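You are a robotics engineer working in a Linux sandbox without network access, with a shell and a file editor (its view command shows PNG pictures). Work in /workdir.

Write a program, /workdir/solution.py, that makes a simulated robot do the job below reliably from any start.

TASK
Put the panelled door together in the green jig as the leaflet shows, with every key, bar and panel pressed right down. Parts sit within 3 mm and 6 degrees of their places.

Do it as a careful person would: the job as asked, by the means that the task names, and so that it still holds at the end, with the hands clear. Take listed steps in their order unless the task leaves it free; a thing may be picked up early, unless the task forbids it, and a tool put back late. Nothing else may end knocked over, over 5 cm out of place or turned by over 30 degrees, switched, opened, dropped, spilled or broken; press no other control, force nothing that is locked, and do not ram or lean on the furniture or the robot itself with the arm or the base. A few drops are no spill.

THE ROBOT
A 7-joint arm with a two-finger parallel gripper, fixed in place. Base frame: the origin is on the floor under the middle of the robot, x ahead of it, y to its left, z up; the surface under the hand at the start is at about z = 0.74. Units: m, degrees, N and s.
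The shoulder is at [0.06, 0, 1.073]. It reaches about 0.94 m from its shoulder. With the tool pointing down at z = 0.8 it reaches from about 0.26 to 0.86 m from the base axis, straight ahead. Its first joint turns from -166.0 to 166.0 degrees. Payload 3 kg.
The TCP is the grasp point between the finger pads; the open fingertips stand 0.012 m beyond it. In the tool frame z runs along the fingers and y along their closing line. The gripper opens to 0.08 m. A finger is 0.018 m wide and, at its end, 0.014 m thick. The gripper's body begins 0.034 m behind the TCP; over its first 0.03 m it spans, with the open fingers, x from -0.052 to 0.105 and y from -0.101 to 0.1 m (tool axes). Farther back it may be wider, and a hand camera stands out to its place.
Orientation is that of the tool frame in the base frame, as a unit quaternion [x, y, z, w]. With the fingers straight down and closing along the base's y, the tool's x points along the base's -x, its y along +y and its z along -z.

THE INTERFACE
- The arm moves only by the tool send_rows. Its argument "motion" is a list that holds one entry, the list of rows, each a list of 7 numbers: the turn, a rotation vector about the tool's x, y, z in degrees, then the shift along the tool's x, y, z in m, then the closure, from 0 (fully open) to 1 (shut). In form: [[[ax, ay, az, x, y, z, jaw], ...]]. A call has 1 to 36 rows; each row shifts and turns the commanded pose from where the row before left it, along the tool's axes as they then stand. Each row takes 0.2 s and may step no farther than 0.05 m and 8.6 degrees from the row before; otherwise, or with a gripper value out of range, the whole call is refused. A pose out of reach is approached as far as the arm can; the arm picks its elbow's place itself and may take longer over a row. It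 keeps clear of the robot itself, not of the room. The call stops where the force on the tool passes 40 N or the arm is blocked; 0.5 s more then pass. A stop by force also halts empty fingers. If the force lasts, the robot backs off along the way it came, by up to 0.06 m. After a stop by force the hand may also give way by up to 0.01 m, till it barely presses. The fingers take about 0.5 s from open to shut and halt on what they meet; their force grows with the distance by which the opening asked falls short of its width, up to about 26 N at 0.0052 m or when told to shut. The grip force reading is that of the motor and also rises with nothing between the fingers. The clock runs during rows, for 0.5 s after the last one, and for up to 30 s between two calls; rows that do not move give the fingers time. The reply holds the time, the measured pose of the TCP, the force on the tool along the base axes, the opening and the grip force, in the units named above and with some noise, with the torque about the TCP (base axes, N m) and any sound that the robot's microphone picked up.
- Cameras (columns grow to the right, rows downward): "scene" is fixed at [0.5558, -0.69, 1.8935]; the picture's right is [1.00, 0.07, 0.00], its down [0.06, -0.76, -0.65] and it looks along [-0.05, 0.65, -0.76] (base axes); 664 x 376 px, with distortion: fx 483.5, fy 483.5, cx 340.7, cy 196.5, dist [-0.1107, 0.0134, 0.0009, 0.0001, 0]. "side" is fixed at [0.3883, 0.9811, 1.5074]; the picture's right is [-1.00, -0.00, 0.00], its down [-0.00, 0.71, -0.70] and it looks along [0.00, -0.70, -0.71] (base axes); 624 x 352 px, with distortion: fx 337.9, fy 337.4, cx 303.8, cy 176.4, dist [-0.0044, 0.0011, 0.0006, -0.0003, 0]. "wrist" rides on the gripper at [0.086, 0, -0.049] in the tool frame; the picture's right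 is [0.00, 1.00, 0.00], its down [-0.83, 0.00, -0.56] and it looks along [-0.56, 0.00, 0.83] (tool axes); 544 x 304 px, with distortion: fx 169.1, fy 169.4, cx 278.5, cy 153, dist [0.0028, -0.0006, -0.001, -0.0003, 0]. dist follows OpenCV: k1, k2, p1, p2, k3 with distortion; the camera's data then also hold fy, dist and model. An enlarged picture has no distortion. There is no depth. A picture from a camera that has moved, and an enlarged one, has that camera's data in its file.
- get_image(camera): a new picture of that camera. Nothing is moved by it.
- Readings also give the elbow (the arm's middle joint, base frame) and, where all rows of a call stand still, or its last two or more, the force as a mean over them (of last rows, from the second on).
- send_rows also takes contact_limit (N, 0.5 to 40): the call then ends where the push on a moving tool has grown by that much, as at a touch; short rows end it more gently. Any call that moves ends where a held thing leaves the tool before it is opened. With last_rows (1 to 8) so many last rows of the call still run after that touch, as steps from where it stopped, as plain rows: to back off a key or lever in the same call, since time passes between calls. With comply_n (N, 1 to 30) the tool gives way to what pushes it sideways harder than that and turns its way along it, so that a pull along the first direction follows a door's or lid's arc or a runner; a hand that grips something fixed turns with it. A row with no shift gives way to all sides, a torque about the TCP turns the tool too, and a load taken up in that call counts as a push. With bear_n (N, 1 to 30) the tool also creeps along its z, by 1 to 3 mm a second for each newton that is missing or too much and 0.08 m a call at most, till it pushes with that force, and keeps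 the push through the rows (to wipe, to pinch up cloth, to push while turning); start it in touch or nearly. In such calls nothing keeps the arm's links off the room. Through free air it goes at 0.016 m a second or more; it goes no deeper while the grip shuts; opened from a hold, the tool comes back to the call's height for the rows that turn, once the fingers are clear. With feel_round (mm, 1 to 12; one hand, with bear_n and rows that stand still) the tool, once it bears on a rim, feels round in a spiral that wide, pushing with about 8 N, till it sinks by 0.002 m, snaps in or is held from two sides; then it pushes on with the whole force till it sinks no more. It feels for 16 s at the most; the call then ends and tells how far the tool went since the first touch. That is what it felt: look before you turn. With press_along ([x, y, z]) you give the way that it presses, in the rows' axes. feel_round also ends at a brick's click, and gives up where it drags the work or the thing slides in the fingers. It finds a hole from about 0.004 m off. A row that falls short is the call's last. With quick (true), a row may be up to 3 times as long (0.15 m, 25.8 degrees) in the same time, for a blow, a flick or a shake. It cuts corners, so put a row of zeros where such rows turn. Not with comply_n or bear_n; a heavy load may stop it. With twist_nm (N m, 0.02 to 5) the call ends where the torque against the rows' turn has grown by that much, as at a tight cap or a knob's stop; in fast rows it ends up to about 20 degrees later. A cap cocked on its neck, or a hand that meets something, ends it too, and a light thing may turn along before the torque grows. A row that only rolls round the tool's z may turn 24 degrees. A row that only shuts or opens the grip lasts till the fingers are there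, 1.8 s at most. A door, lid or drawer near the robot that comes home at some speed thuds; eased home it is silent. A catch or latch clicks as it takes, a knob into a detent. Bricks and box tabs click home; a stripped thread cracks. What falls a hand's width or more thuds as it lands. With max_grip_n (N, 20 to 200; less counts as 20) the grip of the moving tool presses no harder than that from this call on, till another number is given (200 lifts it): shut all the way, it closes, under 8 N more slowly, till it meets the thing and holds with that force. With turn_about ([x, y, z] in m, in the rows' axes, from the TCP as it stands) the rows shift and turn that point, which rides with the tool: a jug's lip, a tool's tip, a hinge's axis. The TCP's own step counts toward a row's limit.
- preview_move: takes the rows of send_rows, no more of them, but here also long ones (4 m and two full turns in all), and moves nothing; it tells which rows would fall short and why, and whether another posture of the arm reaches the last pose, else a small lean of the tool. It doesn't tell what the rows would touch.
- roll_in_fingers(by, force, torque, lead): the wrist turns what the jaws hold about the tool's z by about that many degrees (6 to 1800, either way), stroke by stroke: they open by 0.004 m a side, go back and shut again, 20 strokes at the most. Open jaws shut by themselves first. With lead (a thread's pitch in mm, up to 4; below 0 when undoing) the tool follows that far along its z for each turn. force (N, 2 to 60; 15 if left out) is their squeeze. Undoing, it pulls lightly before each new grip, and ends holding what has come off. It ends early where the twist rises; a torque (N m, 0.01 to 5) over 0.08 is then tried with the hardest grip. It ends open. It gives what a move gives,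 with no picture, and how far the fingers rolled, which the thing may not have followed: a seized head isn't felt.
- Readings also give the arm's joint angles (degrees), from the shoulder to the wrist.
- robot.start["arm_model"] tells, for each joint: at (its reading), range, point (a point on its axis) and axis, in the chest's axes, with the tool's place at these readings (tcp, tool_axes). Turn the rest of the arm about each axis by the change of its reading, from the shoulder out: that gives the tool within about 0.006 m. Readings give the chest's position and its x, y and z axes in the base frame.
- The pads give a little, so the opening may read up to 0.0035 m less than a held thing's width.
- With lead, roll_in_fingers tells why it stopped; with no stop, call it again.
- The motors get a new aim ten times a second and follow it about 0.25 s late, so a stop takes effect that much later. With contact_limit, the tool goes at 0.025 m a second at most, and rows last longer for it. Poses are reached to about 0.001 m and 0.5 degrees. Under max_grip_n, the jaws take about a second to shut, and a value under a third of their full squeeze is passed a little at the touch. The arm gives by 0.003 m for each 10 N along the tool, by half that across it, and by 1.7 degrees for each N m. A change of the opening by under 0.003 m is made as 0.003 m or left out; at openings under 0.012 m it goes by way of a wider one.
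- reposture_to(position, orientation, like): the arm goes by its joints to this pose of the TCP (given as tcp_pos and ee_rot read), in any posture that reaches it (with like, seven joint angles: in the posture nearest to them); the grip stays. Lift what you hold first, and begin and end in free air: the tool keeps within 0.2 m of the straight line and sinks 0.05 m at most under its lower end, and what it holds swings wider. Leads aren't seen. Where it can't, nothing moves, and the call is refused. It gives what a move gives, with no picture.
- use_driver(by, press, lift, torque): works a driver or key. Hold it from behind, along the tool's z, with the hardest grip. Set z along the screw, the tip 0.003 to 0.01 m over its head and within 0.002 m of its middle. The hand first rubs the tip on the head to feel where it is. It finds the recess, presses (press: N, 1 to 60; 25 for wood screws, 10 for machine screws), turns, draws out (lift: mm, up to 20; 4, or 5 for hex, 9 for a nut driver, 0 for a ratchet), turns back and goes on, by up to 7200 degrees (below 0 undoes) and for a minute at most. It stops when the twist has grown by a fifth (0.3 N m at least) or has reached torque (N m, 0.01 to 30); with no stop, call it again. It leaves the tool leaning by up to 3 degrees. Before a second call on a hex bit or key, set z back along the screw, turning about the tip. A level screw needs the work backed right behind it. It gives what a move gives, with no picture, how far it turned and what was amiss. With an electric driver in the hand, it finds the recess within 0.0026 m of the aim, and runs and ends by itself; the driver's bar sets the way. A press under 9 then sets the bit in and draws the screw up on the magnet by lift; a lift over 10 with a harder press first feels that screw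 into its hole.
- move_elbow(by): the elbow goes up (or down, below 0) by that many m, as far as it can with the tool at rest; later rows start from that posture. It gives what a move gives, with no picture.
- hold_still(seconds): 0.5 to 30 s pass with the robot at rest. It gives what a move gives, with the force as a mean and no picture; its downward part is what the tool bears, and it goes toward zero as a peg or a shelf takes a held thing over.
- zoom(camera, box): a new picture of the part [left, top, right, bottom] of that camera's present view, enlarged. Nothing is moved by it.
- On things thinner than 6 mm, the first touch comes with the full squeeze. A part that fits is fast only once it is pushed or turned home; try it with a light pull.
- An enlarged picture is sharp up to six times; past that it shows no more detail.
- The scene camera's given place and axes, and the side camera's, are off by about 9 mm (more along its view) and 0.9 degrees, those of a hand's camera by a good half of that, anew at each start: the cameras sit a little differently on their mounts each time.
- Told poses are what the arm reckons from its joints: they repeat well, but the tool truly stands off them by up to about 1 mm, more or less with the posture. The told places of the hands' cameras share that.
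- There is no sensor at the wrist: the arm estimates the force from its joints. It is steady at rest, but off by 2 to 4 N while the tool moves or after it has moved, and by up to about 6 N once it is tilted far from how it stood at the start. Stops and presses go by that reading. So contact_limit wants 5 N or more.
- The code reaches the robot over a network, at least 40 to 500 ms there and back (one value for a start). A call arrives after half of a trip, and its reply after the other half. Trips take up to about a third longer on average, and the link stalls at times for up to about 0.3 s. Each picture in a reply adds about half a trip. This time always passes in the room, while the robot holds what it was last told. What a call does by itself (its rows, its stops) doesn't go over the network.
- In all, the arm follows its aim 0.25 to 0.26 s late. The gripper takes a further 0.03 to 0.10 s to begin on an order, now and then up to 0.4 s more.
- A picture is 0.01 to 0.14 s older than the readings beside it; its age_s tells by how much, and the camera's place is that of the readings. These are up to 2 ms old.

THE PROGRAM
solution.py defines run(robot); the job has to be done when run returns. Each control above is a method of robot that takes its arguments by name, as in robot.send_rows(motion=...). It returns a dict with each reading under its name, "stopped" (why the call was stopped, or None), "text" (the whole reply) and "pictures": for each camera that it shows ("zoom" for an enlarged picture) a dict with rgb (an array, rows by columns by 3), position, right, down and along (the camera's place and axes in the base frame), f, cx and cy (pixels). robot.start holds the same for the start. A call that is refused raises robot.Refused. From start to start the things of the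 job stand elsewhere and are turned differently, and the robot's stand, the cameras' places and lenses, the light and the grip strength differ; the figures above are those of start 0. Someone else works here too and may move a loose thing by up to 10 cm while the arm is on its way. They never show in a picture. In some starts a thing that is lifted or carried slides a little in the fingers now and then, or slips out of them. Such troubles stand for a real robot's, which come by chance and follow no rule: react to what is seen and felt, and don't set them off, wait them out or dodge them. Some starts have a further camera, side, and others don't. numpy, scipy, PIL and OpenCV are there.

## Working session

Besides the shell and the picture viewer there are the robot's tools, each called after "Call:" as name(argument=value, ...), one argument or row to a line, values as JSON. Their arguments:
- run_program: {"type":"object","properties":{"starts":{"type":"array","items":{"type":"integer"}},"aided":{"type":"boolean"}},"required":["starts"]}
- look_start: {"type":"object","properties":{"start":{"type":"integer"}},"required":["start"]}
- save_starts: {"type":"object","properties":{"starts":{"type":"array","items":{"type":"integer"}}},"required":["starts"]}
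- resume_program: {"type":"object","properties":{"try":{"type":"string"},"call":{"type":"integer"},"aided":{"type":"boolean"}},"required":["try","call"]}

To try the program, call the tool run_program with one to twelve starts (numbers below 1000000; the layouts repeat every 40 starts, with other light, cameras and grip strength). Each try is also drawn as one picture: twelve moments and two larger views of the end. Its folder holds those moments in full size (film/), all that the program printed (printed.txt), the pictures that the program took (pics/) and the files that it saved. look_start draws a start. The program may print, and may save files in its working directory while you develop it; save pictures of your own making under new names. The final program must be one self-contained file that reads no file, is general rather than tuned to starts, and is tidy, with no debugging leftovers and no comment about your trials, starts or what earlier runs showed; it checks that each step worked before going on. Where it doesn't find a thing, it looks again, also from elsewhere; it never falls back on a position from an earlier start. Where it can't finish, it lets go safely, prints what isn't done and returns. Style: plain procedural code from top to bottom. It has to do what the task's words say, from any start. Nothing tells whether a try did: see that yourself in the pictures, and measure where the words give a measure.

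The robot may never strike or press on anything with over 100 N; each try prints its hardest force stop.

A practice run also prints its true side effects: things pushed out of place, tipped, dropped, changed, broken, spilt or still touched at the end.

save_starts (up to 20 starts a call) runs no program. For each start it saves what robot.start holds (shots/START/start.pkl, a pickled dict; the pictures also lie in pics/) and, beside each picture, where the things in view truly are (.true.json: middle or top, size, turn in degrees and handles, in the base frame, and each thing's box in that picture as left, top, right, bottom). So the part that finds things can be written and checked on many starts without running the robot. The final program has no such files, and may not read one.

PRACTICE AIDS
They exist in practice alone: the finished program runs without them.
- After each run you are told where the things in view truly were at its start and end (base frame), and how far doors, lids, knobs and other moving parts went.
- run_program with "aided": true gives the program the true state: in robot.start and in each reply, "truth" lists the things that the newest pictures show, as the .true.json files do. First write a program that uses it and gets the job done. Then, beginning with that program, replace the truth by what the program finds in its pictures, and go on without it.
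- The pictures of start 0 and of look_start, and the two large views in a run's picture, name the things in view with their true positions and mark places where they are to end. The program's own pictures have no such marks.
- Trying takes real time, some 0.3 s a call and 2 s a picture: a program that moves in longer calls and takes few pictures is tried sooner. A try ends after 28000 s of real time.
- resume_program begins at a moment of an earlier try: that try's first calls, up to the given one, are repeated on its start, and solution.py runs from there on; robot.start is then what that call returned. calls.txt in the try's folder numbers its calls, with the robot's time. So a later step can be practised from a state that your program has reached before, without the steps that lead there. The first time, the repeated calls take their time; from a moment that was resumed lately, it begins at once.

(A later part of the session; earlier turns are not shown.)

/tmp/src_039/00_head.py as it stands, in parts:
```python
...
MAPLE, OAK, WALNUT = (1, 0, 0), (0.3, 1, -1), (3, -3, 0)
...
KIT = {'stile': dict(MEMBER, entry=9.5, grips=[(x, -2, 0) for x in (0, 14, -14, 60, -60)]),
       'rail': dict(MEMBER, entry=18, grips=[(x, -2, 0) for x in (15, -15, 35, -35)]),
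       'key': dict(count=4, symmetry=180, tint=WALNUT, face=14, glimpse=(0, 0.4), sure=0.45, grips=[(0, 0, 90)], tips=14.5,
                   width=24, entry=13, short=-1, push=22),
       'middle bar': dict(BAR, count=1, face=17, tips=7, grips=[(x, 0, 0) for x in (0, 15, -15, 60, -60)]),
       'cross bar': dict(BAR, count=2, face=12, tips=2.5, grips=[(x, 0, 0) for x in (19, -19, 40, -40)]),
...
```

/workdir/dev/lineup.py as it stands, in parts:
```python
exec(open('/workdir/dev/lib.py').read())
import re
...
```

Call:
run_program(
  starts=[80,83,84,86,88,89,91,92,94,95,96,97],
  aided=true,
)

```text
start 80: the program ran to its end; ended at 9 s after 12 calls; force stops 0; side effects: none; picture: runs/041_start80/film.png
truly, at the start (base frame, m): long mitred stile middle [0.199, 0.567, 0.757], turned 45.0 degrees; short mitred rail middle [0.325, 0.5, 0.757], turned 45.0 degrees; short cross bar middle [0.704, 0.065, 0.754], turned 45.0 degrees; long mitred stile middle [0.247, 0.519, 0.757], turned 45.0 degrees; short mitred rail middle [0.372, 0.451, 0.757], turned 45.0 degrees; short cross bar middle [0.732, 0.036, 0.754], turned 45.0 degrees; long middle bar middle [0.688, 0.11, 0.757], turned 45.0 degrees; walnut panel middle [0.737, -0.111, 0.758], turned -45.0 degrees; walnut panel middle [0.844, -0.006, 0.758], turned -45.0 degrees; oak panel middle [0.79, -0.058, 0.758], turned -45.0 degrees; oak panel middle [0.857, 0.112, 0.758], turned -45.0 degrees; walnut panel middle [0.921, 0.057, 0.758], turned -116.0 degrees; walnut panel middle [0.679, -0.067, 0.758], turned -45.0 degrees; butterfly key middle [0.199, 0.368, 0.76], turned -55.0 degrees; butterfly key middle [0.23, 0.312, 0.76], turned -70.0 degrees; butterfly key middle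 [0.231, 0.399, 0.76], turned -39.0 degrees
truly, at the end (base frame, m): long mitred stile middle [0.199, 0.567, 0.757], turned 45.0 degrees; short mitred rail middle [0.325, 0.5, 0.757], turned 45.0 degrees; short cross bar middle [0.704, 0.065, 0.754], turned 45.0 degrees; long mitred stile middle [0.247, 0.519, 0.757], turned 45.0 degrees; short mitred rail middle [0.372, 0.451, 0.757], turned 45.0 degrees; short cross bar middle [0.732, 0.036, 0.754], turned 45.0 degrees; long middle bar middle [0.688, 0.11, 0.757], turned 45.0 degrees; walnut panel middle [0.737, -0.111, 0.758], turned -45.0 degrees; walnut panel middle [0.844, -0.006, 0.758], turned -45.0 degrees; oak panel middle [0.79, -0.058, 0.758], turned -45.0 degrees; oak panel middle [0.857, 0.112, 0.758], turned -45.0 degrees; walnut panel middle [0.921, 0.057, 0.758], turned -116.0 degrees; walnut panel middle [0.679, -0.067, 0.758], turned -45.0 degrees; butterfly key middle [0.199, 0.368, 0.76], turned -55.0 degrees; butterfly key middle [0.23, 0.312, 0.76], turned -70.0 degrees; butterfly key middle [0.231, 0.399, 0.76], turned -39.0 degrees
Not done: the jig was not found, so no part is in it.
real 17 s; cpu 3 s; MB 134 calls 12 placed 0

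start 83: the program ran to its end; ended at 120 s after 74 calls; force stops 0; side effects: none; picture: runs/041_start83/film.png
truly, at the start (base frame, m): long mitred stile middle [0.179, 0.761, 0.757], turned 38.0 degrees; short mitred rail middle [0.295, 0.679, 0.757], turned 38.0 degrees; short cross bar middle [0.656, 0.242, 0.754], turned 44.0 degrees; long mitred stile middle [0.22, 0.707, 0.757], turned 38.0 degrees; short mitred rail middle [0.337, 0.626, 0.757], turned 38.0 degrees; short cross bar middle [0.684, 0.214, 0.754], turned 44.0 degrees; long middle bar middle [0.64, 0.288, 0.757], turned 44.0 degrees; walnut panel middle [0.687, 0.066, 0.758], turned -46.0 degrees; walnut panel middle [0.795, 0.171, 0.758], turned -46.0 degrees; oak panel middle [0.741, 0.118, 0.758], turned -46.0 degrees; oak panel middle [0.81, 0.288, 0.758], turned -46.0 degrees; walnut panel middle [0.896, 0.254, 0.758], turned 107.0 degrees; walnut panel middle [0.63, 0.111, 0.758], turned -46.0 degrees; butterfly key middle [0.138, 0.55, 0.76], turned -90.0 degrees; butterfly key middle [0.189, 0.519, 0.76], turned -54.0 degrees; butterfly key middle [0.19, 0.591, 0.76], turned -46.0 degrees
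truly, at the end (base frame, m): long mitred stile middle [0.179, 0.761, 0.757], turned 38.0 degrees; short mitred rail middle [0.295, 0.679, 0.757], turned 38.0 degrees; short cross bar middle [0.656, 0.242, 0.754], turned 44.0 degrees; long mitred stile middle [0.558, 0.502, 0.763], turned 135.0 degrees; short mitred rail middle [0.337, 0.626, 0.757], turned 38.0 degrees; short cross bar middle [0.684, 0.214, 0.754], turned 44.0 degrees; long middle bar middle [0.64, 0.288, 0.757], turned 44.0 degrees; walnut panel middle [0.687, 0.066, 0.758], turned -46.0 degrees; walnut panel middle [0.795, 0.171, 0.758], turned -46.0 degrees; oak panel middle [0.741, 0.118, 0.758], turned -46.0 degrees; oak panel middle [0.81, 0.288, 0.758], turned -46.0 degrees; walnut panel middle [0.896, 0.254, 0.758], turned 107.0 degrees; walnut panel middle [0.63, 0.111, 0.758], turned -46.0 degrees; butterfly key middle [0.138, 0.55, 0.76], turned -90.0 degrees; butterfly key middle [0.189, 0.519, 0.76], turned -54.0 degrees; butterfly key middle [0.19, 0.591, 0.76], turned -46.0 degrees
ain(Rec(robot))
         ~~~~^^^^^^^^^^^^
  File "solution.py", line 1482, in run
    assemble()
    ~~~~~~~~^^
  File "solution.py", line 1471, in assemble
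    if fetch_and_fit(step) and not steps_left():
       ~~~~~~~~~~~~~^^^^^^
  File "solution.py", line 1447, in fetch_and_fit
    press_again(check_door())
                ~~~~~~~~~~^^
  File "solution.py", line 1410, in check_door
    doubtful += [step] * (KIT[name]['tint'] == MAPLE and agreed < 0.45)
                ~~~~~~~^~~~~~~~~~~~~~~~~~~~~~~~~~~~~~~~~~~~~~~~~~~~~~~~
TypeError: can't multiply sequence by non-int of type 'numpy.bool'

real 105 s; cpu 12 s; MB 373 calls 74 placed 1

start 84: the program ran to its end; ended at 109 s after 67 calls; force stops 0; side effects: none; picture: runs/041_start84/film.png
truly, at the start (base frame, m): long mitred stile middle [0.263, 0.681, 0.757], turned 48.0 degrees; short mitred rail middle [0.353, 0.548, 0.757], turned 48.0 degrees; short cross bar middle [0.696, 0.111, 0.754], turned 46.0 degrees; long mitred stile middle [0.275, 0.563, 0.757], turned 48.0 degrees; short mitred rail middle [0.403, 0.502, 0.757], turned 48.0 degrees; short cross bar middle [0.724, 0.083, 0.754], turned 46.0 degrees; long middle bar middle [0.678, 0.156, 0.757], turned 46.0 degrees; walnut panel middle [0.732, -0.064, 0.758], turned -44.0 degrees; walnut panel middle [0.836, 0.044, 0.758], turned -44.0 degrees; oak panel middle [0.784, -0.01, 0.758], turned -44.0 degrees; oak panel middle [0.848, 0.161, 0.758], turned -44.0 degrees; walnut panel middle [0.932, 0.107, 0.758], turned -6.0 degrees; walnut panel middle [0.673, -0.021, 0.758], turned -44.0 degrees; butterfly key middle [0.235, 0.41, 0.76], turned -52.0 degrees; butterfly key middle [0.276, 0.372, 0.76], turned -44.0 degrees; butterfly key middle [0.265, 0.443, 0.76], turned -36.0 degrees
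truly, at the end (base frame, m): long mitred stile middle [0.263, 0.681, 0.757], turned 48.0 degrees; short mitred rail middle [0.353, 0.548, 0.757], turned 48.0 degrees; short cross bar middle [0.696, 0.111, 0.754], turned 46.0 degrees; long mitred stile middle [0.593, 0.396, 0.763], turned 135.0 degrees; short mitred rail middle [0.403, 0.502, 0.757], turned 48.0 degrees; short cross bar middle [0.724, 0.083, 0.754], turned 46.0 degrees; long middle bar middle [0.678, 0.156, 0.757], turned 46.0 degrees; walnut panel middle [0.732, -0.064, 0.758], turned -44.0 degrees; walnut panel middle [0.836, 0.044, 0.758], turned -44.0 degrees; oak panel middle [0.784, -0.01, 0.758], turned -44.0 degrees; oak panel middle [0.848, 0.161, 0.758], turned -44.0 degrees; walnut panel middle [0.932, 0.107, 0.758], turned -6.0 degrees; walnut panel middle [0.673, -0.021, 0.758], turned -44.0 degrees; butterfly key middle [0.235, 0.41, 0.76], turned -52.0 degrees; butterfly key middle [0.276, 0.372, 0.76], turned -44.0 degrees; butterfly key middle [0.265, 0.443, 0.76], turned -36.0 degrees
ain(Rec(robot))
         ~~~~^^^^^^^^^^^^
  File "solution.py", line 1482, in run
    assemble()
    ~~~~~~~~^^
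  File "solution.py", line 1471, in assemble
    if fetch_and_fit(step) and not steps_left():
       ~~~~~~~~~~~~~^^^^^^
  File "solution.py", line 1447, in fetch_and_fit
    press_again(check_door())
                ~~~~~~~~~~^^
  File "solution.py", line 1410, in check_door
    doubtful += [step] * (KIT[name]['tint'] == MAPLE and agreed < 0.45)
                ~~~~~~~^~~~~~~~~~~~~~~~~~~~~~~~~~~~~~~~~~~~~~~~~~~~~~~~
TypeError: can't multiply sequence by non-int of type 'numpy.bool'

real 104 s; cpu 15 s; MB 378 calls 67 placed 1

start 86: the program ran to its end; ended at 86 s after 53 calls; force stops 0; side effects: none; picture: runs/041_start86/film.png
truly, at the start (base frame, m): long mitred stile middle [0.216, 0.577, 0.757], turned -137.0 degrees; short mitred rail middle [0.315, 0.458, 0.757], turned 45.0 degrees; short cross bar middle [0.66, 0.026, 0.754], turned 46.0 degrees; long mitred stile middle [0.237, 0.477, 0.757], turned 45.0 degrees; short mitred rail middle [0.363, 0.41, 0.757], turned 45.0 degrees; short cross bar middle [0.689, -0.002, 0.754], turned 46.0 degrees; long middle bar middle [0.642, 0.071, 0.757], turned 46.0 degrees; walnut panel middle [0.696, -0.149, 0.758], turned -44.0 degrees; walnut panel middle [0.801, -0.042, 0.758], turned -44.0 degrees; oak panel middle [0.748, -0.096, 0.758], turned -44.0 degrees; oak panel middle [0.812, 0.075, 0.758], turned -44.0 degrees; walnut panel middle [0.853, 0.012, 0.758], turned -44.0 degrees; walnut panel middle [0.638, -0.106, 0.758], turned -44.0 degrees; butterfly key middle [0.163, 0.281, 0.752], turned 63.0 degrees; butterfly key middle [0.23, 0.286, 0.76], turned -47.0 degrees; butterfly key middle [0.223, 0.357, 0.76], turned -39.0 degrees
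truly, at the end (base frame, m): long mitred stile middle [0.216, 0.577, 0.757], turned -137.0 degrees; short mitred rail middle [0.315, 0.458, 0.757], turned 45.0 degrees; short cross bar middle [0.66, 0.026, 0.754], turned 46.0 degrees; long mitred stile middle [0.558, 0.289, 0.763], turned 135.0 degrees; short mitred rail middle [0.363, 0.41, 0.757], turned 45.0 degrees; short cross bar middle [0.689, -0.002, 0.754], turned 46.0 degrees; long middle bar middle [0.642, 0.071, 0.757], turned 46.0 degrees; walnut panel middle [0.696, -0.149, 0.758], turned -44.0 degrees; walnut panel middle [0.801, -0.042, 0.758], turned -44.0 degrees; oak panel middle [0.748, -0.096, 0.758], turned -44.0 degrees; oak panel middle [0.812, 0.075, 0.758], turned -44.0 degrees; walnut panel middle [0.853, 0.012, 0.758], turned -44.0 degrees; walnut panel middle [0.638, -0.106, 0.758], turned -44.0 degrees; butterfly key middle [0.163, 0.281, 0.752], turned 63.0 degrees; butterfly key middle [0.23, 0.286, 0.76], turned -47.0 degrees; butterfly key middle [0.223, 0.357, 0.76], turned -39.0 degrees
ain(Rec(robot))
         ~~~~^^^^^^^^^^^^
  File "solution.py", line 1482, in run
    assemble()
    ~~~~~~~~^^
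  File "solution.py", line 1471, in assemble
    if fetch_and_fit(step) and not steps_left():
       ~~~~~~~~~~~~~^^^^^^
  File "solution.py", line 1447, in fetch_and_fit
    press_again(check_door())
                ~~~~~~~~~~^^
  File "solution.py", line 1410, in check_door
    doubtful += [step] * (KIT[name]['tint'] == MAPLE and agreed < 0.45)
                ~~~~~~~^~~~~~~~~~~~~~~~~~~~~~~~~~~~~~~~~~~~~~~~~~~~~~~~
TypeError: can't multiply sequence by non-int of type 'numpy.bool'

real 87 s; cpu 11 s; MB 380 calls 53 placed 1

start 88: the program ran to its end; ended at 101 s after 56 calls; force stops 0; side effects: none; picture: runs/041_start88/film.png
truly, at the start (base frame, m): long mitred stile middle [0.463, 0.368, 0.757], turned -5.0 degrees; short mitred rail middle [0.493, 0.229, 0.757], turned -5.0 degrees; short cross bar middle [0.408, -0.382, 0.754], turned 1.0 degrees; long mitred stile middle [0.457, 0.3, 0.757], turned -5.0 degrees; short mitred rail middle [0.487, 0.161, 0.757], turned -5.0 degrees; short cross bar middle [0.408, -0.422, 0.754], turned 1.0 degrees; long middle bar middle [0.427, -0.338, 0.757], turned 1.0 degrees; walnut panel middle [0.31, -0.532, 0.758], turned -89.0 degrees; walnut panel middle [0.46, -0.529, 0.758], turned -89.0 degrees; oak panel middle [0.385, -0.531, 0.758], turned -89.0 degrees; oak panel middle [0.551, -0.454, 0.758], turned -89.0 degrees; walnut panel middle [0.535, -0.528, 0.758], turned -89.0 degrees; walnut panel middle [0.299, -0.46, 0.758], turned -89.0 degrees; butterfly key middle [0.291, 0.233, 0.76], turned -157.0 degrees; butterfly key middle [0.306, 0.183, 0.76], turned -97.0 degrees; butterfly key middle [0.356, 0.235, 0.76], turned -89.0 degrees
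truly, at the end (base frame, m): long mitred stile middle [0.463, 0.368, 0.757], turned -5.0 degrees; short mitred rail middle [0.493, 0.229, 0.757], turned -5.0 degrees; short cross bar middle [0.408, -0.382, 0.754], turned 1.0 degrees; long mitred stile middle [0.549, -0.09, 0.763], turned 90.0 degrees; short mitred rail middle [0.487, 0.161, 0.757], turned -5.0 degrees; short cross bar middle [0.408, -0.422, 0.754], turned 1.0 degrees; long middle bar middle [0.427, -0.338, 0.757], turned 1.0 degrees; walnut panel middle [0.31, -0.532, 0.758], turned -89.0 degrees; walnut panel middle [0.46, -0.529, 0.758], turned -89.0 degrees; oak panel middle [0.385, -0.531, 0.758], turned -89.0 degrees; oak panel middle [0.551, -0.454, 0.758], turned -89.0 degrees; walnut panel middle [0.535, -0.528, 0.758], turned -89.0 degrees; walnut panel middle [0.299, -0.46, 0.758], turned -89.0 degrees; butterfly key middle [0.291, 0.233, 0.76], turned -157.0 degrees; butterfly key middle [0.306, 0.183, 0.76], turned -97.0 degrees; butterfly key middle [0.356, 0.235, 0.76], turned -89.0 degrees
ain(Rec(robot))
         ~~~~^^^^^^^^^^^^
  File "solution.py", line 1482, in run
    assemble()
    ~~~~~~~~^^
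  File "solution.py", line 1471, in assemble
    if fetch_and_fit(step) and not steps_left():
       ~~~~~~~~~~~~~^^^^^^
  File "solution.py", line 1447, in fetch_and_fit
    press_again(check_door())
                ~~~~~~~~~~^^
  File "solution.py", line 1410, in check_door
    doubtful += [step] * (KIT[name]['tint'] == MAPLE and agreed < 0.45)
                ~~~~~~~^~~~~~~~~~~~~~~~~~~~~~~~~~~~~~~~~~~~~~~~~~~~~~~~
TypeError: can't multiply sequence by non-int of type 'numpy.bool'

real 99 s; cpu 11 s; MB 380 calls 56 placed 1

start 89: the program ran to its end; ended at 86 s after 55 calls; force stops 0; side effects: none; picture: runs/041_start89/film.png
truly, at the start (base frame, m): long mitred stile middle [0.167, 0.664, 0.757], turned 44.0 degrees; short mitred rail middle [0.291, 0.595, 0.757], turned 44.0 degrees; short cross bar middle [0.655, 0.166, 0.754], turned 47.0 degrees; long mitred stile middle [0.214, 0.615, 0.757], turned 44.0 degrees; short mitred rail middle [0.338, 0.546, 0.757], turned 44.0 degrees; short cross bar middle [0.684, 0.139, 0.754], turned 47.0 degrees; long middle bar middle [0.636, 0.211, 0.757], turned 47.0 degrees; walnut panel middle [0.696, -0.008, 0.758], turned -43.0 degrees; walnut panel middle [0.798, 0.103, 0.758], turned -43.0 degrees; oak panel middle [0.747, 0.047, 0.758], turned -43.0 degrees; oak panel middle [0.805, 0.221, 0.758], turned -43.0 degrees; walnut panel middle [0.885, 0.159, 0.758], turned 133.0 degrees; walnut panel middle [0.636, 0.034, 0.758], turned -43.0 degrees; butterfly key middle [0.142, 0.472, 0.76], turned -103.0 degrees; butterfly key middle [0.209, 0.413, 0.76], turned -165.0 degrees; butterfly key middle [0.196, 0.496, 0.76], turned -40.0 degrees
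truly, at the end (base frame, m): long mitred stile middle [0.167, 0.664, 0.757], turned 44.0 degrees; short mitred rail middle [0.291, 0.595, 0.757], turned 44.0 degrees; short cross bar middle [0.655, 0.166, 0.754], turned 47.0 degrees; long mitred stile middle [0.558, 0.431, 0.763], turned 135.0 degrees; short mitred rail middle [0.338, 0.546, 0.757], turned 44.0 degrees; short cross bar middle [0.684, 0.139, 0.754], turned 47.0 degrees; long middle bar middle [0.636, 0.211, 0.757], turned 47.0 degrees; walnut panel middle [0.696, -0.008, 0.758], turned -43.0 degrees; walnut panel middle [0.798, 0.103, 0.758], turned -43.0 degrees; oak panel middle [0.747, 0.047, 0.758], turned -43.0 degrees; oak panel middle [0.805, 0.221, 0.758], turned -43.0 degrees; walnut panel middle [0.885, 0.159, 0.758], turned 133.0 degrees; walnut panel middle [0.636, 0.034, 0.758], turned -43.0 degrees; butterfly key middle [0.142, 0.472, 0.76], turned -103.0 degrees; butterfly key middle [0.209, 0.413, 0.76], turned -165.0 degrees; butterfly key middle [0.196, 0.496, 0.76], turned -40.0 degrees
ain(Rec(robot))
         ~~~~^^^^^^^^^^^^
  File "solution.py", line 1482, in run
    assemble()
    ~~~~~~~~^^
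  File "solution.py", line 1471, in assemble
    if fetch_and_fit(step) and not steps_left():
       ~~~~~~~~~~~~~^^^^^^
  File "solution.py", line 1447, in fetch_and_fit
    press_again(check_door())
                ~~~~~~~~~~^^
  File "solution.py", line 1410, in check_door
    doubtful += [step] * (KIT[name]['tint'] == MAPLE and agreed < 0.45)
                ~~~~~~~^~~~~~~~~~~~~~~~~~~~~~~~~~~~~~~~~~~~~~~~~~~~~~~~
TypeError: can't multiply sequence by non-int of type 'numpy.bool'

real 84 s; cpu 11 s; MB 380 calls 55 placed 1

start 91: the program ran to its end; ended at 128 s after 62 calls; force stops 0; side effects: none; picture: runs/041_start91/film.png
truly, at the start (base frame, m): long mitred stile middle [0.182, 0.553, 0.757], turned -142.0 degrees; short mitred rail middle [0.315, 0.458, 0.757], turned 45.0 degrees; short cross bar middle [0.656, -0.007, 0.754], turned 47.0 degrees; long mitred stile middle [0.238, 0.477, 0.757], turned 45.0 degrees; short mitred rail middle [0.363, 0.41, 0.757], turned 45.0 degrees; short cross bar middle [0.685, -0.035, 0.754], turned 47.0 degrees; long middle bar middle [0.638, 0.038, 0.757], turned 47.0 degrees; walnut panel middle [0.695, -0.181, 0.758], turned -43.0 degrees; walnut panel middle [0.798, -0.072, 0.758], turned -43.0 degrees; oak panel middle [0.746, -0.127, 0.758], turned -43.0 degrees; oak panel middle [0.807, 0.045, 0.758], turned -43.0 degrees; walnut panel middle [0.899, 0.015, 0.758], turned 25.0 degrees; walnut panel middle [0.636, -0.139, 0.758], turned -43.0 degrees; butterfly key middle [0.136, 0.332, 0.752], turned -46.0 degrees; butterfly key middle [0.196, 0.255, 0.747], turned 128.0 degrees; butterfly key middle [0.223, 0.357, 0.76], turned -39.0 degrees
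truly, at the end (base frame, m): long mitred stile middle [0.182, 0.553, 0.757], turned -142.0 degrees; short mitred rail middle [0.315, 0.458, 0.757], turned 45.0 degrees; short cross bar middle [0.656, -0.007, 0.754], turned 47.0 degrees; long mitred stile middle [0.558, 0.289, 0.763], turned 135.0 degrees; short mitred rail middle [0.363, 0.41, 0.757], turned 45.0 degrees; short cross bar middle [0.685, -0.035, 0.754], turned 47.0 degrees; long middle bar middle [0.638, 0.038, 0.757], turned 47.0 degrees; walnut panel middle [0.695, -0.181, 0.758], turned -43.0 degrees; walnut panel middle [0.798, -0.072, 0.758], turned -43.0 degrees; oak panel middle [0.746, -0.127, 0.758], turned -43.0 degrees; oak panel middle [0.807, 0.045, 0.758], turned -43.0 degrees; walnut panel middle [0.899, 0.015, 0.758], turned 25.0 degrees; walnut panel middle [0.636, -0.139, 0.758], turned -43.0 degrees; butterfly key middle [0.136, 0.332, 0.752], turned -46.0 degrees; butterfly key middle [0.196, 0.255, 0.747], turned 128.0 degrees; butterfly key middle [0.223, 0.357, 0.76], turned -39.0 degrees
ain(Rec(robot))
         ~~~~^^^^^^^^^^^^
  File "solution.py", line 1482, in run
    assemble()
    ~~~~~~~~^^
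  File "solution.py", line 1471, in assemble
    if fetch_and_fit(step) and not steps_left():
       ~~~~~~~~~~~~~^^^^^^
  File "solution.py", line 1447, in fetch_and_fit
    press_again(check_door())
                ~~~~~~~~~~^^
  File "solution.py", line 1410, in check_door
    doubtful += [step] * (KIT[name]['tint'] == MAPLE and agreed < 0.45)
                ~~~~~~~^~~~~~~~~~~~~~~~~~~~~~~~~~~~~~~~~~~~~~~~~~~~~~~~
TypeError: can't multiply sequence by non-int of type 'numpy.bool'

real 113 s; cpu 14 s; MB 380 calls 62 placed 1

start 92: the program ran to its end; ended at 103 s after 54 calls; force stops 0; side effects: none; picture: runs/041_start92/film.png
truly, at the start (base frame, m): long mitred stile middle [0.16, 0.539, 0.757], turned 44.0 degrees; short mitred rail middle [0.285, 0.471, 0.757], turned 44.0 degrees; short cross bar middle [0.626, 0.025, 0.754], turned 45.0 degrees; long mitred stile middle [0.208, 0.49, 0.757], turned 44.0 degrees; short mitred rail middle [0.333, 0.423, 0.757], turned 44.0 degrees; short cross bar middle [0.654, -0.003, 0.754], turned 45.0 degrees; long middle bar middle [0.609, 0.07, 0.757], turned 45.0 degrees; walnut panel middle [0.66, -0.15, 0.758], turned -45.0 degrees; walnut panel middle [0.766, -0.044, 0.758], turned -45.0 degrees; oak panel middle [0.713, -0.097, 0.758], turned -45.0 degrees; oak panel middle [0.779, 0.073, 0.758], turned -45.0 degrees; walnut panel middle [0.819, 0.009, 0.758], turned -45.0 degrees; walnut panel middle [0.602, -0.106, 0.758], turned -45.0 degrees; butterfly key middle [0.16, 0.339, 0.76], turned -56.0 degrees; butterfly key middle [0.199, 0.299, 0.76], turned -48.0 degrees; butterfly key middle [0.192, 0.371, 0.76], turned -40.0 degrees
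truly, at the end (base frame, m): long mitred stile middle [0.16, 0.539, 0.757], turned 44.0 degrees; short mitred rail middle [0.285, 0.471, 0.757], turned 44.0 degrees; short cross bar middle [0.626, 0.025, 0.754], turned 45.0 degrees; long mitred stile middle [0.522, 0.325, 0.763], turned 135.0 degrees; short mitred rail middle [0.333, 0.423, 0.757], turned 44.0 degrees; short cross bar middle [0.654, -0.003, 0.754], turned 45.0 degrees; long middle bar middle [0.609, 0.07, 0.757], turned 45.0 degrees; walnut panel middle [0.66, -0.15, 0.758], turned -45.0 degrees; walnut panel middle [0.766, -0.044, 0.758], turned -45.0 degrees; oak panel middle [0.713, -0.097, 0.758], turned -45.0 degrees; oak panel middle [0.779, 0.073, 0.758], turned -45.0 degrees; walnut panel middle [0.819, 0.009, 0.758], turned -45.0 degrees; walnut panel middle [0.602, -0.106, 0.758], turned -45.0 degrees; butterfly key middle [0.16, 0.339, 0.76], turned -56.0 degrees; butterfly key middle [0.199, 0.299, 0.76], turned -48.0 degrees; butterfly key middle [0.192, 0.371, 0.76], turned -40.0 degrees
ain(Rec(robot))
         ~~~~^^^^^^^^^^^^
  File "solution.py", line 1482, in run
    assemble()
    ~~~~~~~~^^
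  File "solution.py", line 1471, in assemble
    if fetch_and_fit(step) and not steps_left():
       ~~~~~~~~~~~~~^^^^^^
  File "solution.py", line 1447, in fetch_and_fit
    press_again(check_door())
                ~~~~~~~~~~^^
  File "solution.py", line 1410, in check_door
    doubtful += [step] * (KIT[name]['tint'] == MAPLE and agreed < 0.45)
                ~~~~~~~^~~~~~~~~~~~~~~~~~~~~~~~~~~~~~~~~~~~~~~~~~~~~~~~
TypeError: can't multiply sequence by non-int of type 'numpy.bool'

real 95 s; cpu 11 s; MB 379 calls 54 placed 1

start 94: the program ran to its end; ended at 101 s after 56 calls; force stops 0; side effects: none; picture: runs/041_start94/film.png
truly, at the start (base frame, m): long mitred stile middle [0.452, 0.322, 0.757], turned -2.0 degrees; short mitred rail middle [0.488, 0.184, 0.757], turned -2.0 degrees; short cross bar middle [0.409, -0.41, 0.754], turned 2.0 degrees; long mitred stile middle [0.449, 0.254, 0.757], turned -2.0 degrees; short mitred rail middle [0.486, 0.116, 0.757], turned -2.0 degrees; short cross bar middle [0.41, -0.45, 0.754], turned 2.0 degrees; long middle bar middle [0.427, -0.365, 0.757], turned 2.0 degrees; walnut panel middle [0.313, -0.561, 0.758], turned -88.0 degrees; walnut panel middle [0.463, -0.556, 0.758], turned -88.0 degrees; oak panel middle [0.388, -0.559, 0.758], turned -88.0 degrees; oak panel middle [0.553, -0.48, 0.758], turned -88.0 degrees; walnut panel middle [0.538, -0.554, 0.758], turned -88.0 degrees; walnut panel middle [0.301, -0.489, 0.758], turned -88.0 degrees; butterfly key middle [0.303, 0.214, 0.76], turned -96.0 degrees; butterfly key middle [0.28, 0.138, 0.76], turned -14.0 degrees; butterfly key middle [0.341, 0.207, 0.76], turned -35.0 degrees
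truly, at the end (base frame, m): long mitred stile middle [0.452, 0.322, 0.757], turned -2.0 degrees; short mitred rail middle [0.488, 0.184, 0.757], turned -2.0 degrees; short cross bar middle [0.409, -0.41, 0.754], turned 2.0 degrees; long mitred stile middle [0.548, -0.141, 0.763], turned 90.0 degrees; short mitred rail middle [0.486, 0.116, 0.757], turned -2.0 degrees; short cross bar middle [0.41, -0.45, 0.754], turned 2.0 degrees; long middle bar middle [0.427, -0.365, 0.757], turned 2.0 degrees; walnut panel middle [0.313, -0.561, 0.758], turned -88.0 degrees; walnut panel middle [0.463, -0.556, 0.758], turned -88.0 degrees; oak panel middle [0.388, -0.559, 0.758], turned -88.0 degrees; oak panel middle [0.553, -0.48, 0.758], turned -88.0 degrees; walnut panel middle [0.538, -0.554, 0.758], turned -88.0 degrees; walnut panel middle [0.301, -0.489, 0.758], turned -88.0 degrees; butterfly key middle [0.303, 0.214, 0.76], turned -96.0 degrees; butterfly key middle [0.28, 0.138, 0.76], turned -14.0 degrees; butterfly key middle [0.341, 0.207, 0.76], turned -35.0 degrees
ain(Rec(robot))
         ~~~~^^^^^^^^^^^^
  File "solution.py", line 1482, in run
    assemble()
    ~~~~~~~~^^
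  File "solution.py", line 1471, in assemble
    if fetch_and_fit(step) and not steps_left():
       ~~~~~~~~~~~~~^^^^^^
  File "solution.py", line 1447, in fetch_and_fit
    press_again(check_door())
                ~~~~~~~~~~^^
  File "solution.py", line 1410, in check_door
    doubtful += [step] * (KIT[name]['tint'] == MAPLE and agreed < 0.45)
                ~~~~~~~^~~~~~~~~~~~~~~~~~~~~~~~~~~~~~~~~~~~~~~~~~~~~~~~
TypeError: can't multiply sequence by non-int of type 'numpy.bool'

real 94 s; cpu 11 s; MB 380 calls 56 placed 1

start 95: the program ran to its end; ended at 107 s after 67 calls; force stops 0; side effects: none; picture: runs/041_start95/film.png
truly, at the start (base frame, m): long mitred stile middle [0.304, 0.666, 0.757], turned -128.0 degrees; short mitred rail middle [0.371, 0.517, 0.757], turned 40.0 degrees; short cross bar middle [0.729, 0.1, 0.754], turned 47.0 degrees; long mitred stile middle [0.295, 0.542, 0.757], turned 40.0 degrees; short mitred rail middle [0.414, 0.464, 0.757], turned 40.0 degrees; short cross bar middle [0.758, 0.073, 0.754], turned 47.0 degrees; long middle bar middle [0.71, 0.145, 0.757], turned 47.0 degrees; walnut panel middle [0.769, -0.074, 0.758], turned -43.0 degrees; walnut panel middle [0.871, 0.036, 0.758], turned -43.0 degrees; oak panel middle [0.82, -0.019, 0.758], turned -43.0 degrees; oak panel middle [0.879, 0.154, 0.758], turned -43.0 degrees; walnut panel middle [0.922, 0.091, 0.758], turned -43.0 degrees; walnut panel middle [0.709, -0.032, 0.758], turned -43.0 degrees; butterfly key middle [0.212, 0.403, 0.76], turned -62.0 degrees; butterfly key middle [0.27, 0.353, 0.76], turned -52.0 degrees; butterfly key middle [0.269, 0.425, 0.76], turned -44.0 degrees
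truly, at the end (base frame, m): long mitred stile middle [0.304, 0.666, 0.757], turned -128.0 degrees; short mitred rail middle [0.371, 0.517, 0.757], turned 40.0 degrees; short cross bar middle [0.729, 0.1, 0.754], turned 47.0 degrees; long mitred stile middle [0.295, 0.542, 0.757], turned 40.0 degrees; short mitred rail middle [0.602, 0.387, 0.763], turned 135.0 degrees; short cross bar middle [0.758, 0.073, 0.754], turned 47.0 degrees; long middle bar middle [0.71, 0.145, 0.757], turned 47.0 degrees; walnut panel middle [0.769, -0.074, 0.758], turned -43.0 degrees; walnut panel middle [0.871, 0.036, 0.758], turned -43.0 degrees; oak panel middle [0.82, -0.019, 0.758], turned -43.0 degrees; oak panel middle [0.879, 0.154, 0.758], turned -43.0 degrees; walnut panel middle [0.922, 0.091, 0.758], turned -43.0 degrees; walnut panel middle [0.709, -0.032, 0.758], turned -43.0 degrees; butterfly key middle [0.212, 0.403, 0.76], turned -62.0 degrees; butterfly key middle [0.27, 0.353, 0.76], turned -52.0 degrees; butterfly key middle [0.269, 0.425, 0.76], turned -44.0 degrees
ain(Rec(robot))
         ~~~~^^^^^^^^^^^^
  File "solution.py", line 1482, in run
    assemble()
    ~~~~~~~~^^
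  File "solution.py", line 1471, in assemble
    if fetch_and_fit(step) and not steps_left():
       ~~~~~~~~~~~~~^^^^^^
  File "solution.py", line 1447, in fetch_and_fit
    press_again(check_door())
                ~~~~~~~~~~^^
  File "solution.py", line 1410, in check_door
    doubtful += [step] * (KIT[name]['tint'] == MAPLE and agreed < 0.45)
                ~~~~~~~^~~~~~~~~~~~~~~~~~~~~~~~~~~~~~~~~~~~~~~~~~~~~~~~
TypeError: can't multiply sequence by non-int of type 'numpy.bool'

real 106 s; cpu 17 s; MB 379 calls 67 placed 1

start 96: the program ran to its end; ended at 120 s after 54 calls; force stops 0; side effects: none; picture: runs/041_start96/film.png
truly, at the start (base frame, m): long mitred stile middle [0.185, 0.617, 0.757], turned 43.0 degrees; short mitred rail middle [0.343, 0.557, 0.757], turned 41.0 degrees; short cross bar middle [0.692, 0.098, 0.754], turned 46.0 degrees; long mitred stile middle [0.267, 0.58, 0.757], turned 41.0 degrees; short mitred rail middle [0.388, 0.505, 0.757], turned 41.0 degrees; short cross bar middle [0.721, 0.07, 0.754], turned 46.0 degrees; long middle bar middle [0.675, 0.143, 0.757], turned 46.0 degrees; walnut panel middle [0.728, -0.077, 0.758], turned -44.0 degrees; walnut panel middle [0.833, 0.03, 0.758], turned -44.0 degrees; oak panel middle [0.78, -0.023, 0.758], turned -44.0 degrees; oak panel middle [0.845, 0.148, 0.758], turned -44.0 degrees; walnut panel middle [0.912, 0.085, 0.758], turned -18.0 degrees; walnut panel middle [0.67, -0.034, 0.758], turned -44.0 degrees; butterfly key middle [0.122, 0.453, 0.747], turned -35.0 degrees; butterfly key middle [0.242, 0.382, 0.76], turned -1.0 degrees; butterfly key middle [0.244, 0.462, 0.76], turned -43.0 degrees
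truly, at the end (base frame, m): long mitred stile middle [0.185, 0.617, 0.757], turned 43.0 degrees; short mitred rail middle [0.343, 0.557, 0.757], turned 41.0 degrees; short cross bar middle [0.692, 0.098, 0.754], turned 46.0 degrees; long mitred stile middle [0.593, 0.396, 0.763], turned 135.0 degrees; short mitred rail middle [0.388, 0.505, 0.757], turned 41.0 degrees; short cross bar middle [0.721, 0.07, 0.754], turned 46.0 degrees; long middle bar middle [0.675, 0.143, 0.757], turned 46.0 degrees; walnut panel middle [0.728, -0.077, 0.758], turned -44.0 degrees; walnut panel middle [0.833, 0.03, 0.758], turned -44.0 degrees; oak panel middle [0.78, -0.023, 0.758], turned -44.0 degrees; oak panel middle [0.845, 0.148, 0.758], turned -44.0 degrees; walnut panel middle [0.912, 0.085, 0.758], turned -18.0 degrees; walnut panel middle [0.67, -0.034, 0.758], turned -44.0 degrees; butterfly key middle [0.122, 0.453, 0.747], turned -35.0 degrees; butterfly key middle [0.242, 0.382, 0.76], turned -1.0 degrees; butterfly key middle [0.244, 0.462, 0.76], turned -43.0 degrees
ain(Rec(robot))
         ~~~~^^^^^^^^^^^^
  File "solution.py", line 1482, in run
    assemble()
    ~~~~~~~~^^
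  File "solution.py", line 1471, in assemble
    if fetch_and_fit(step) and not steps_left():
       ~~~~~~~~~~~~~^^^^^^
  File "solution.py", line 1447, in fetch_and_fit
    press_again(check_door())
                ~~~~~~~~~~^^
  File "solution.py", line 1410, in check_door
    doubtful += [step] * (KIT[name]['tint'] == MAPLE and agreed < 0.45)
                ~~~~~~~^~~~~~~~~~~~~~~~~~~~~~~~~~~~~~~~~~~~~~~~~~~~~~~~
TypeError: can't multiply sequence by non-int of type 'numpy.bool'

real 108 s; cpu 11 s; MB 379 calls 54 placed 1

start 97: the program ran to its end; ended at 97 s after 56 calls; force stops 0; side effects: none; picture: runs/041_start97/film.png
truly, at the start (base frame, m): long mitred stile middle [0.455, 0.268, 0.756], turned -18.0 degrees; short mitred rail middle [0.547, 0.101, 0.757], turned 0.0 degrees; short cross bar middle [0.488, -0.467, 0.754], turned -8.0 degrees; long mitred stile middle [0.505, 0.169, 0.757], turned 0.0 degrees; short mitred rail middle [0.547, 0.033, 0.757], turned 0.0 degrees; short cross bar middle [0.483, -0.507, 0.754], turned -8.0 degrees; long middle bar middle [0.514, -0.427, 0.757], turned -8.0 degrees; walnut panel middle [0.369, -0.601, 0.758], turned -98.0 degrees; walnut panel middle [0.518, -0.621, 0.758], turned -98.0 degrees; oak panel middle [0.443, -0.611, 0.758], turned -98.0 degrees; oak panel middle [0.619, -0.56, 0.758], turned -98.0 degrees; walnut panel middle [0.592, -0.631, 0.758], turned -98.0 degrees; walnut panel middle [0.369, -0.528, 0.758], turned -98.0 degrees; butterfly key middle [0.374, 0.117, 0.76], turned -72.0 degrees; butterfly key middle [0.365, 0.039, 0.76], turned -92.0 degrees; butterfly key middle [0.41, 0.095, 0.76], turned -84.0 degrees
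truly, at the end (base frame, m): long mitred stile middle [0.599, -0.189, 0.763], turned 90.0 degrees; short mitred rail middle [0.547, 0.101, 0.757], turned 0.0 degrees; short cross bar middle [0.488, -0.467, 0.754], turned -8.0 degrees; long mitred stile middle [0.505, 0.169, 0.757], turned 0.0 degrees; short mitred rail middle [0.547, 0.033, 0.757], turned 0.0 degrees; short cross bar middle [0.483, -0.507, 0.754], turned -8.0 degrees; long middle bar middle [0.514, -0.427, 0.757], turned -8.0 degrees; walnut panel middle [0.369, -0.601, 0.758], turned -98.0 degrees; walnut panel middle [0.518, -0.621, 0.758], turned -98.0 degrees; oak panel middle [0.443, -0.611, 0.758], turned -98.0 degrees; oak panel middle [0.619, -0.56, 0.758], turned -98.0 degrees; walnut panel middle [0.592, -0.631, 0.758], turned -98.0 degrees; walnut panel middle [0.369, -0.528, 0.758], turned -98.0 degrees; butterfly key middle [0.374, 0.117, 0.76], turned -72.0 degrees; butterfly key middle [0.365, 0.039, 0.76], turned -92.0 degrees; butterfly key middle [0.41, 0.095, 0.76], turned -84.0 degrees
ain(Rec(robot))
         ~~~~^^^^^^^^^^^^
  File "solution.py", line 1482, in run
    assemble()
    ~~~~~~~~^^
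  File "solution.py", line 1471, in assemble
    if fetch_and_fit(step) and not steps_left():
       ~~~~~~~~~~~~~^^^^^^
  File "solution.py", line 1447, in fetch_and_fit
    press_again(check_door())
                ~~~~~~~~~~^^
  File "solution.py", line 1410, in check_door
    doubtful += [step] * (KIT[name]['tint'] == MAPLE and agreed < 0.45)
                ~~~~~~~^~~~~~~~~~~~~~~~~~~~~~~~~~~~~~~~~~~~~~~~~~~~~~~~
TypeError: can't multiply sequence by non-int of type 'numpy.bool'

real 94 s; cpu 11 s; MB 380 calls 56 placed 1
```

```bash
cd /workdir; python - <<'E'
import sys; sys.path.insert(0,'/workdir/dev'); from ed import *
sub('src/70_handle.py',"        doubtful += [step] * (KIT[name]['tint'] == MAPLE and agreed < 0.45)\n","        if KIT[name]['tint'] == MAPLE and agreed < 0.45:\n            doubtful.append(step)\n")
E
cat runs/041_start80/calls.txt | cut -c1-150; grep -v "steer\|feel" runs/041_start95/dbg.txt | cut -c1-160 | head -30; ls runs/041_start80/pics
```

```text
1 0.5 s zoom
2 3.2 s reposture_to
3 3.3 s zoom
4 3.6 s zoom
5 5.0 s reposture_to
6 5.1 s zoom
7 5.4 s zoom
8 6.8 s reposture_to
9 6.9 s zoom
10 7.2 s zoom
11 8.6 s reposture_to
12 8.7 s zoom
17|v8 leaflet [ 20.81 215.57 -13.38] 0.23 J [569.25 300.81 753.95] X [ -3.47   3.16 -10.85   0.52  -0.14   0.01]
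17|v8 ===== 0 stile
17|v8 -- call 17
19|v9 rated stile 0.96/0.79 0.51/0.78 0.56/0.71 0.50/0.61 0.32/0.37 0.24/0.34
19|v9 rated rail 0.92/0.77 0.42/0.60 0.51/0.34 0.37/0.46 0.37/0.28 0.23/0.35
19|v9 rated key 1.00/0.86 1.00/0.76 1.00/0.64 1.00/0.55 1.00/0.42 1.00/0.41 1.00/0.41 1.00/0.33
23|v11 examine stile [386.22 441.91 744.75] 1.60 0.49 moved 4.19
27|v13 examine stile [385.17 440.26 748.7 ] 0.26 0.54 moved 4.32
29|v14 rated stile 0.93/0.62 0.54/0.88 0.74/0.53 0.44/0.65 0.38/0.35 0.33/0.30
29|v14 rated rail 0.90/0.80 0.41/0.47 0.35/0.38 0.35/0.32 0.28/0.26 0.21/0.30
29|v14 rated key 1.00/0.83 1.00/0.75 1.00/0.55 1.00/0.50 1.00/0.43 1.00/0.39 1.00/0.38 1.00/0.30
33|v16 examine stile [386.14 440.94 747.57] 0.32 0.57 moved 0.47
37|v18 examine stile [385.32 440.46 748.16] 0.30 0.58 moved 1.17
37|v18 off [453.5  120.08   6.53]
37|v18 plan fit [  0.  -2.  19.   0. 180.   0.] (36, 10)
40|v19 last look [385.26 440.26 748.4 ] 0.17 0.46
44|v19 grip 35.40 [ 0.03 -0.5  -0.1   0.33 -0.25  0.02] [-1.2 -0.8  0.8]
47|v20 load [0.42 0.35 0.39] [-0.04 -0.22  0.02  0.02  0.   -0.42]
49|v21 load [0.4  0.42 0.34] [-0.04 -0.06  0.05  0.   -0.11 -0.03]
49|v21 door [-0.08 -0.25  0.11  0.   -0.    0.01]
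52|v21 first 0.25
52|v21 left 0.25 [ 0.27 -0.31 -0.25 -0.1   0.07 -0.19]
53|v22 load [0.4  0.39 0.45] [-0.03 -0.01  0.02 -0.   -0.09  0.04]
53|v22 off [1.06 0.38 0.33]
60|v22 touch 0.23
61|v22 bear 8 0.23 [-2.7 -0.8  7.5] None
62|v22 bear 15 0.13 [-5.8 -3.3 15.6] None
63|v22 bear 22 0.13 [-9.2 -5.2 23. ] None
65|v22 press 0.13
67|v23 jig 0.93 [0.24 0.36 0.04]
000_scene.json
000_scene.png
000_side.json
000_side.png
000_wrist.json
000_wrist.png
001_zoom.json
001_zoom.png
003_zoom.json
003_zoom.png
004_zoom.json
004_zoom.png
007_zoom.json
007_zoom.png
008_zoom.json
008_zoom.png
010_zoom.json
010_zoom.png
011_zoom.json
011_zoom.png
013_zoom.json
013_zoom.png
```

```bash
cd /workdir; python - <<'E'
import cv2,glob,numpy as np
f=sorted(glob.glob('/workdir/runs/041_start80/pics/*zoom.png'))
ims=[cv2.imread(x) for x in f[:2]]
h=max(i.shape[0] for i in ims)
cv2.imwrite('/tmp/a.png',np.hstack([cv2.copyMakeBorder(i,0,h-i.shape[0],0,0,0) for i in ims]))
E
```

```text
(no output)
```

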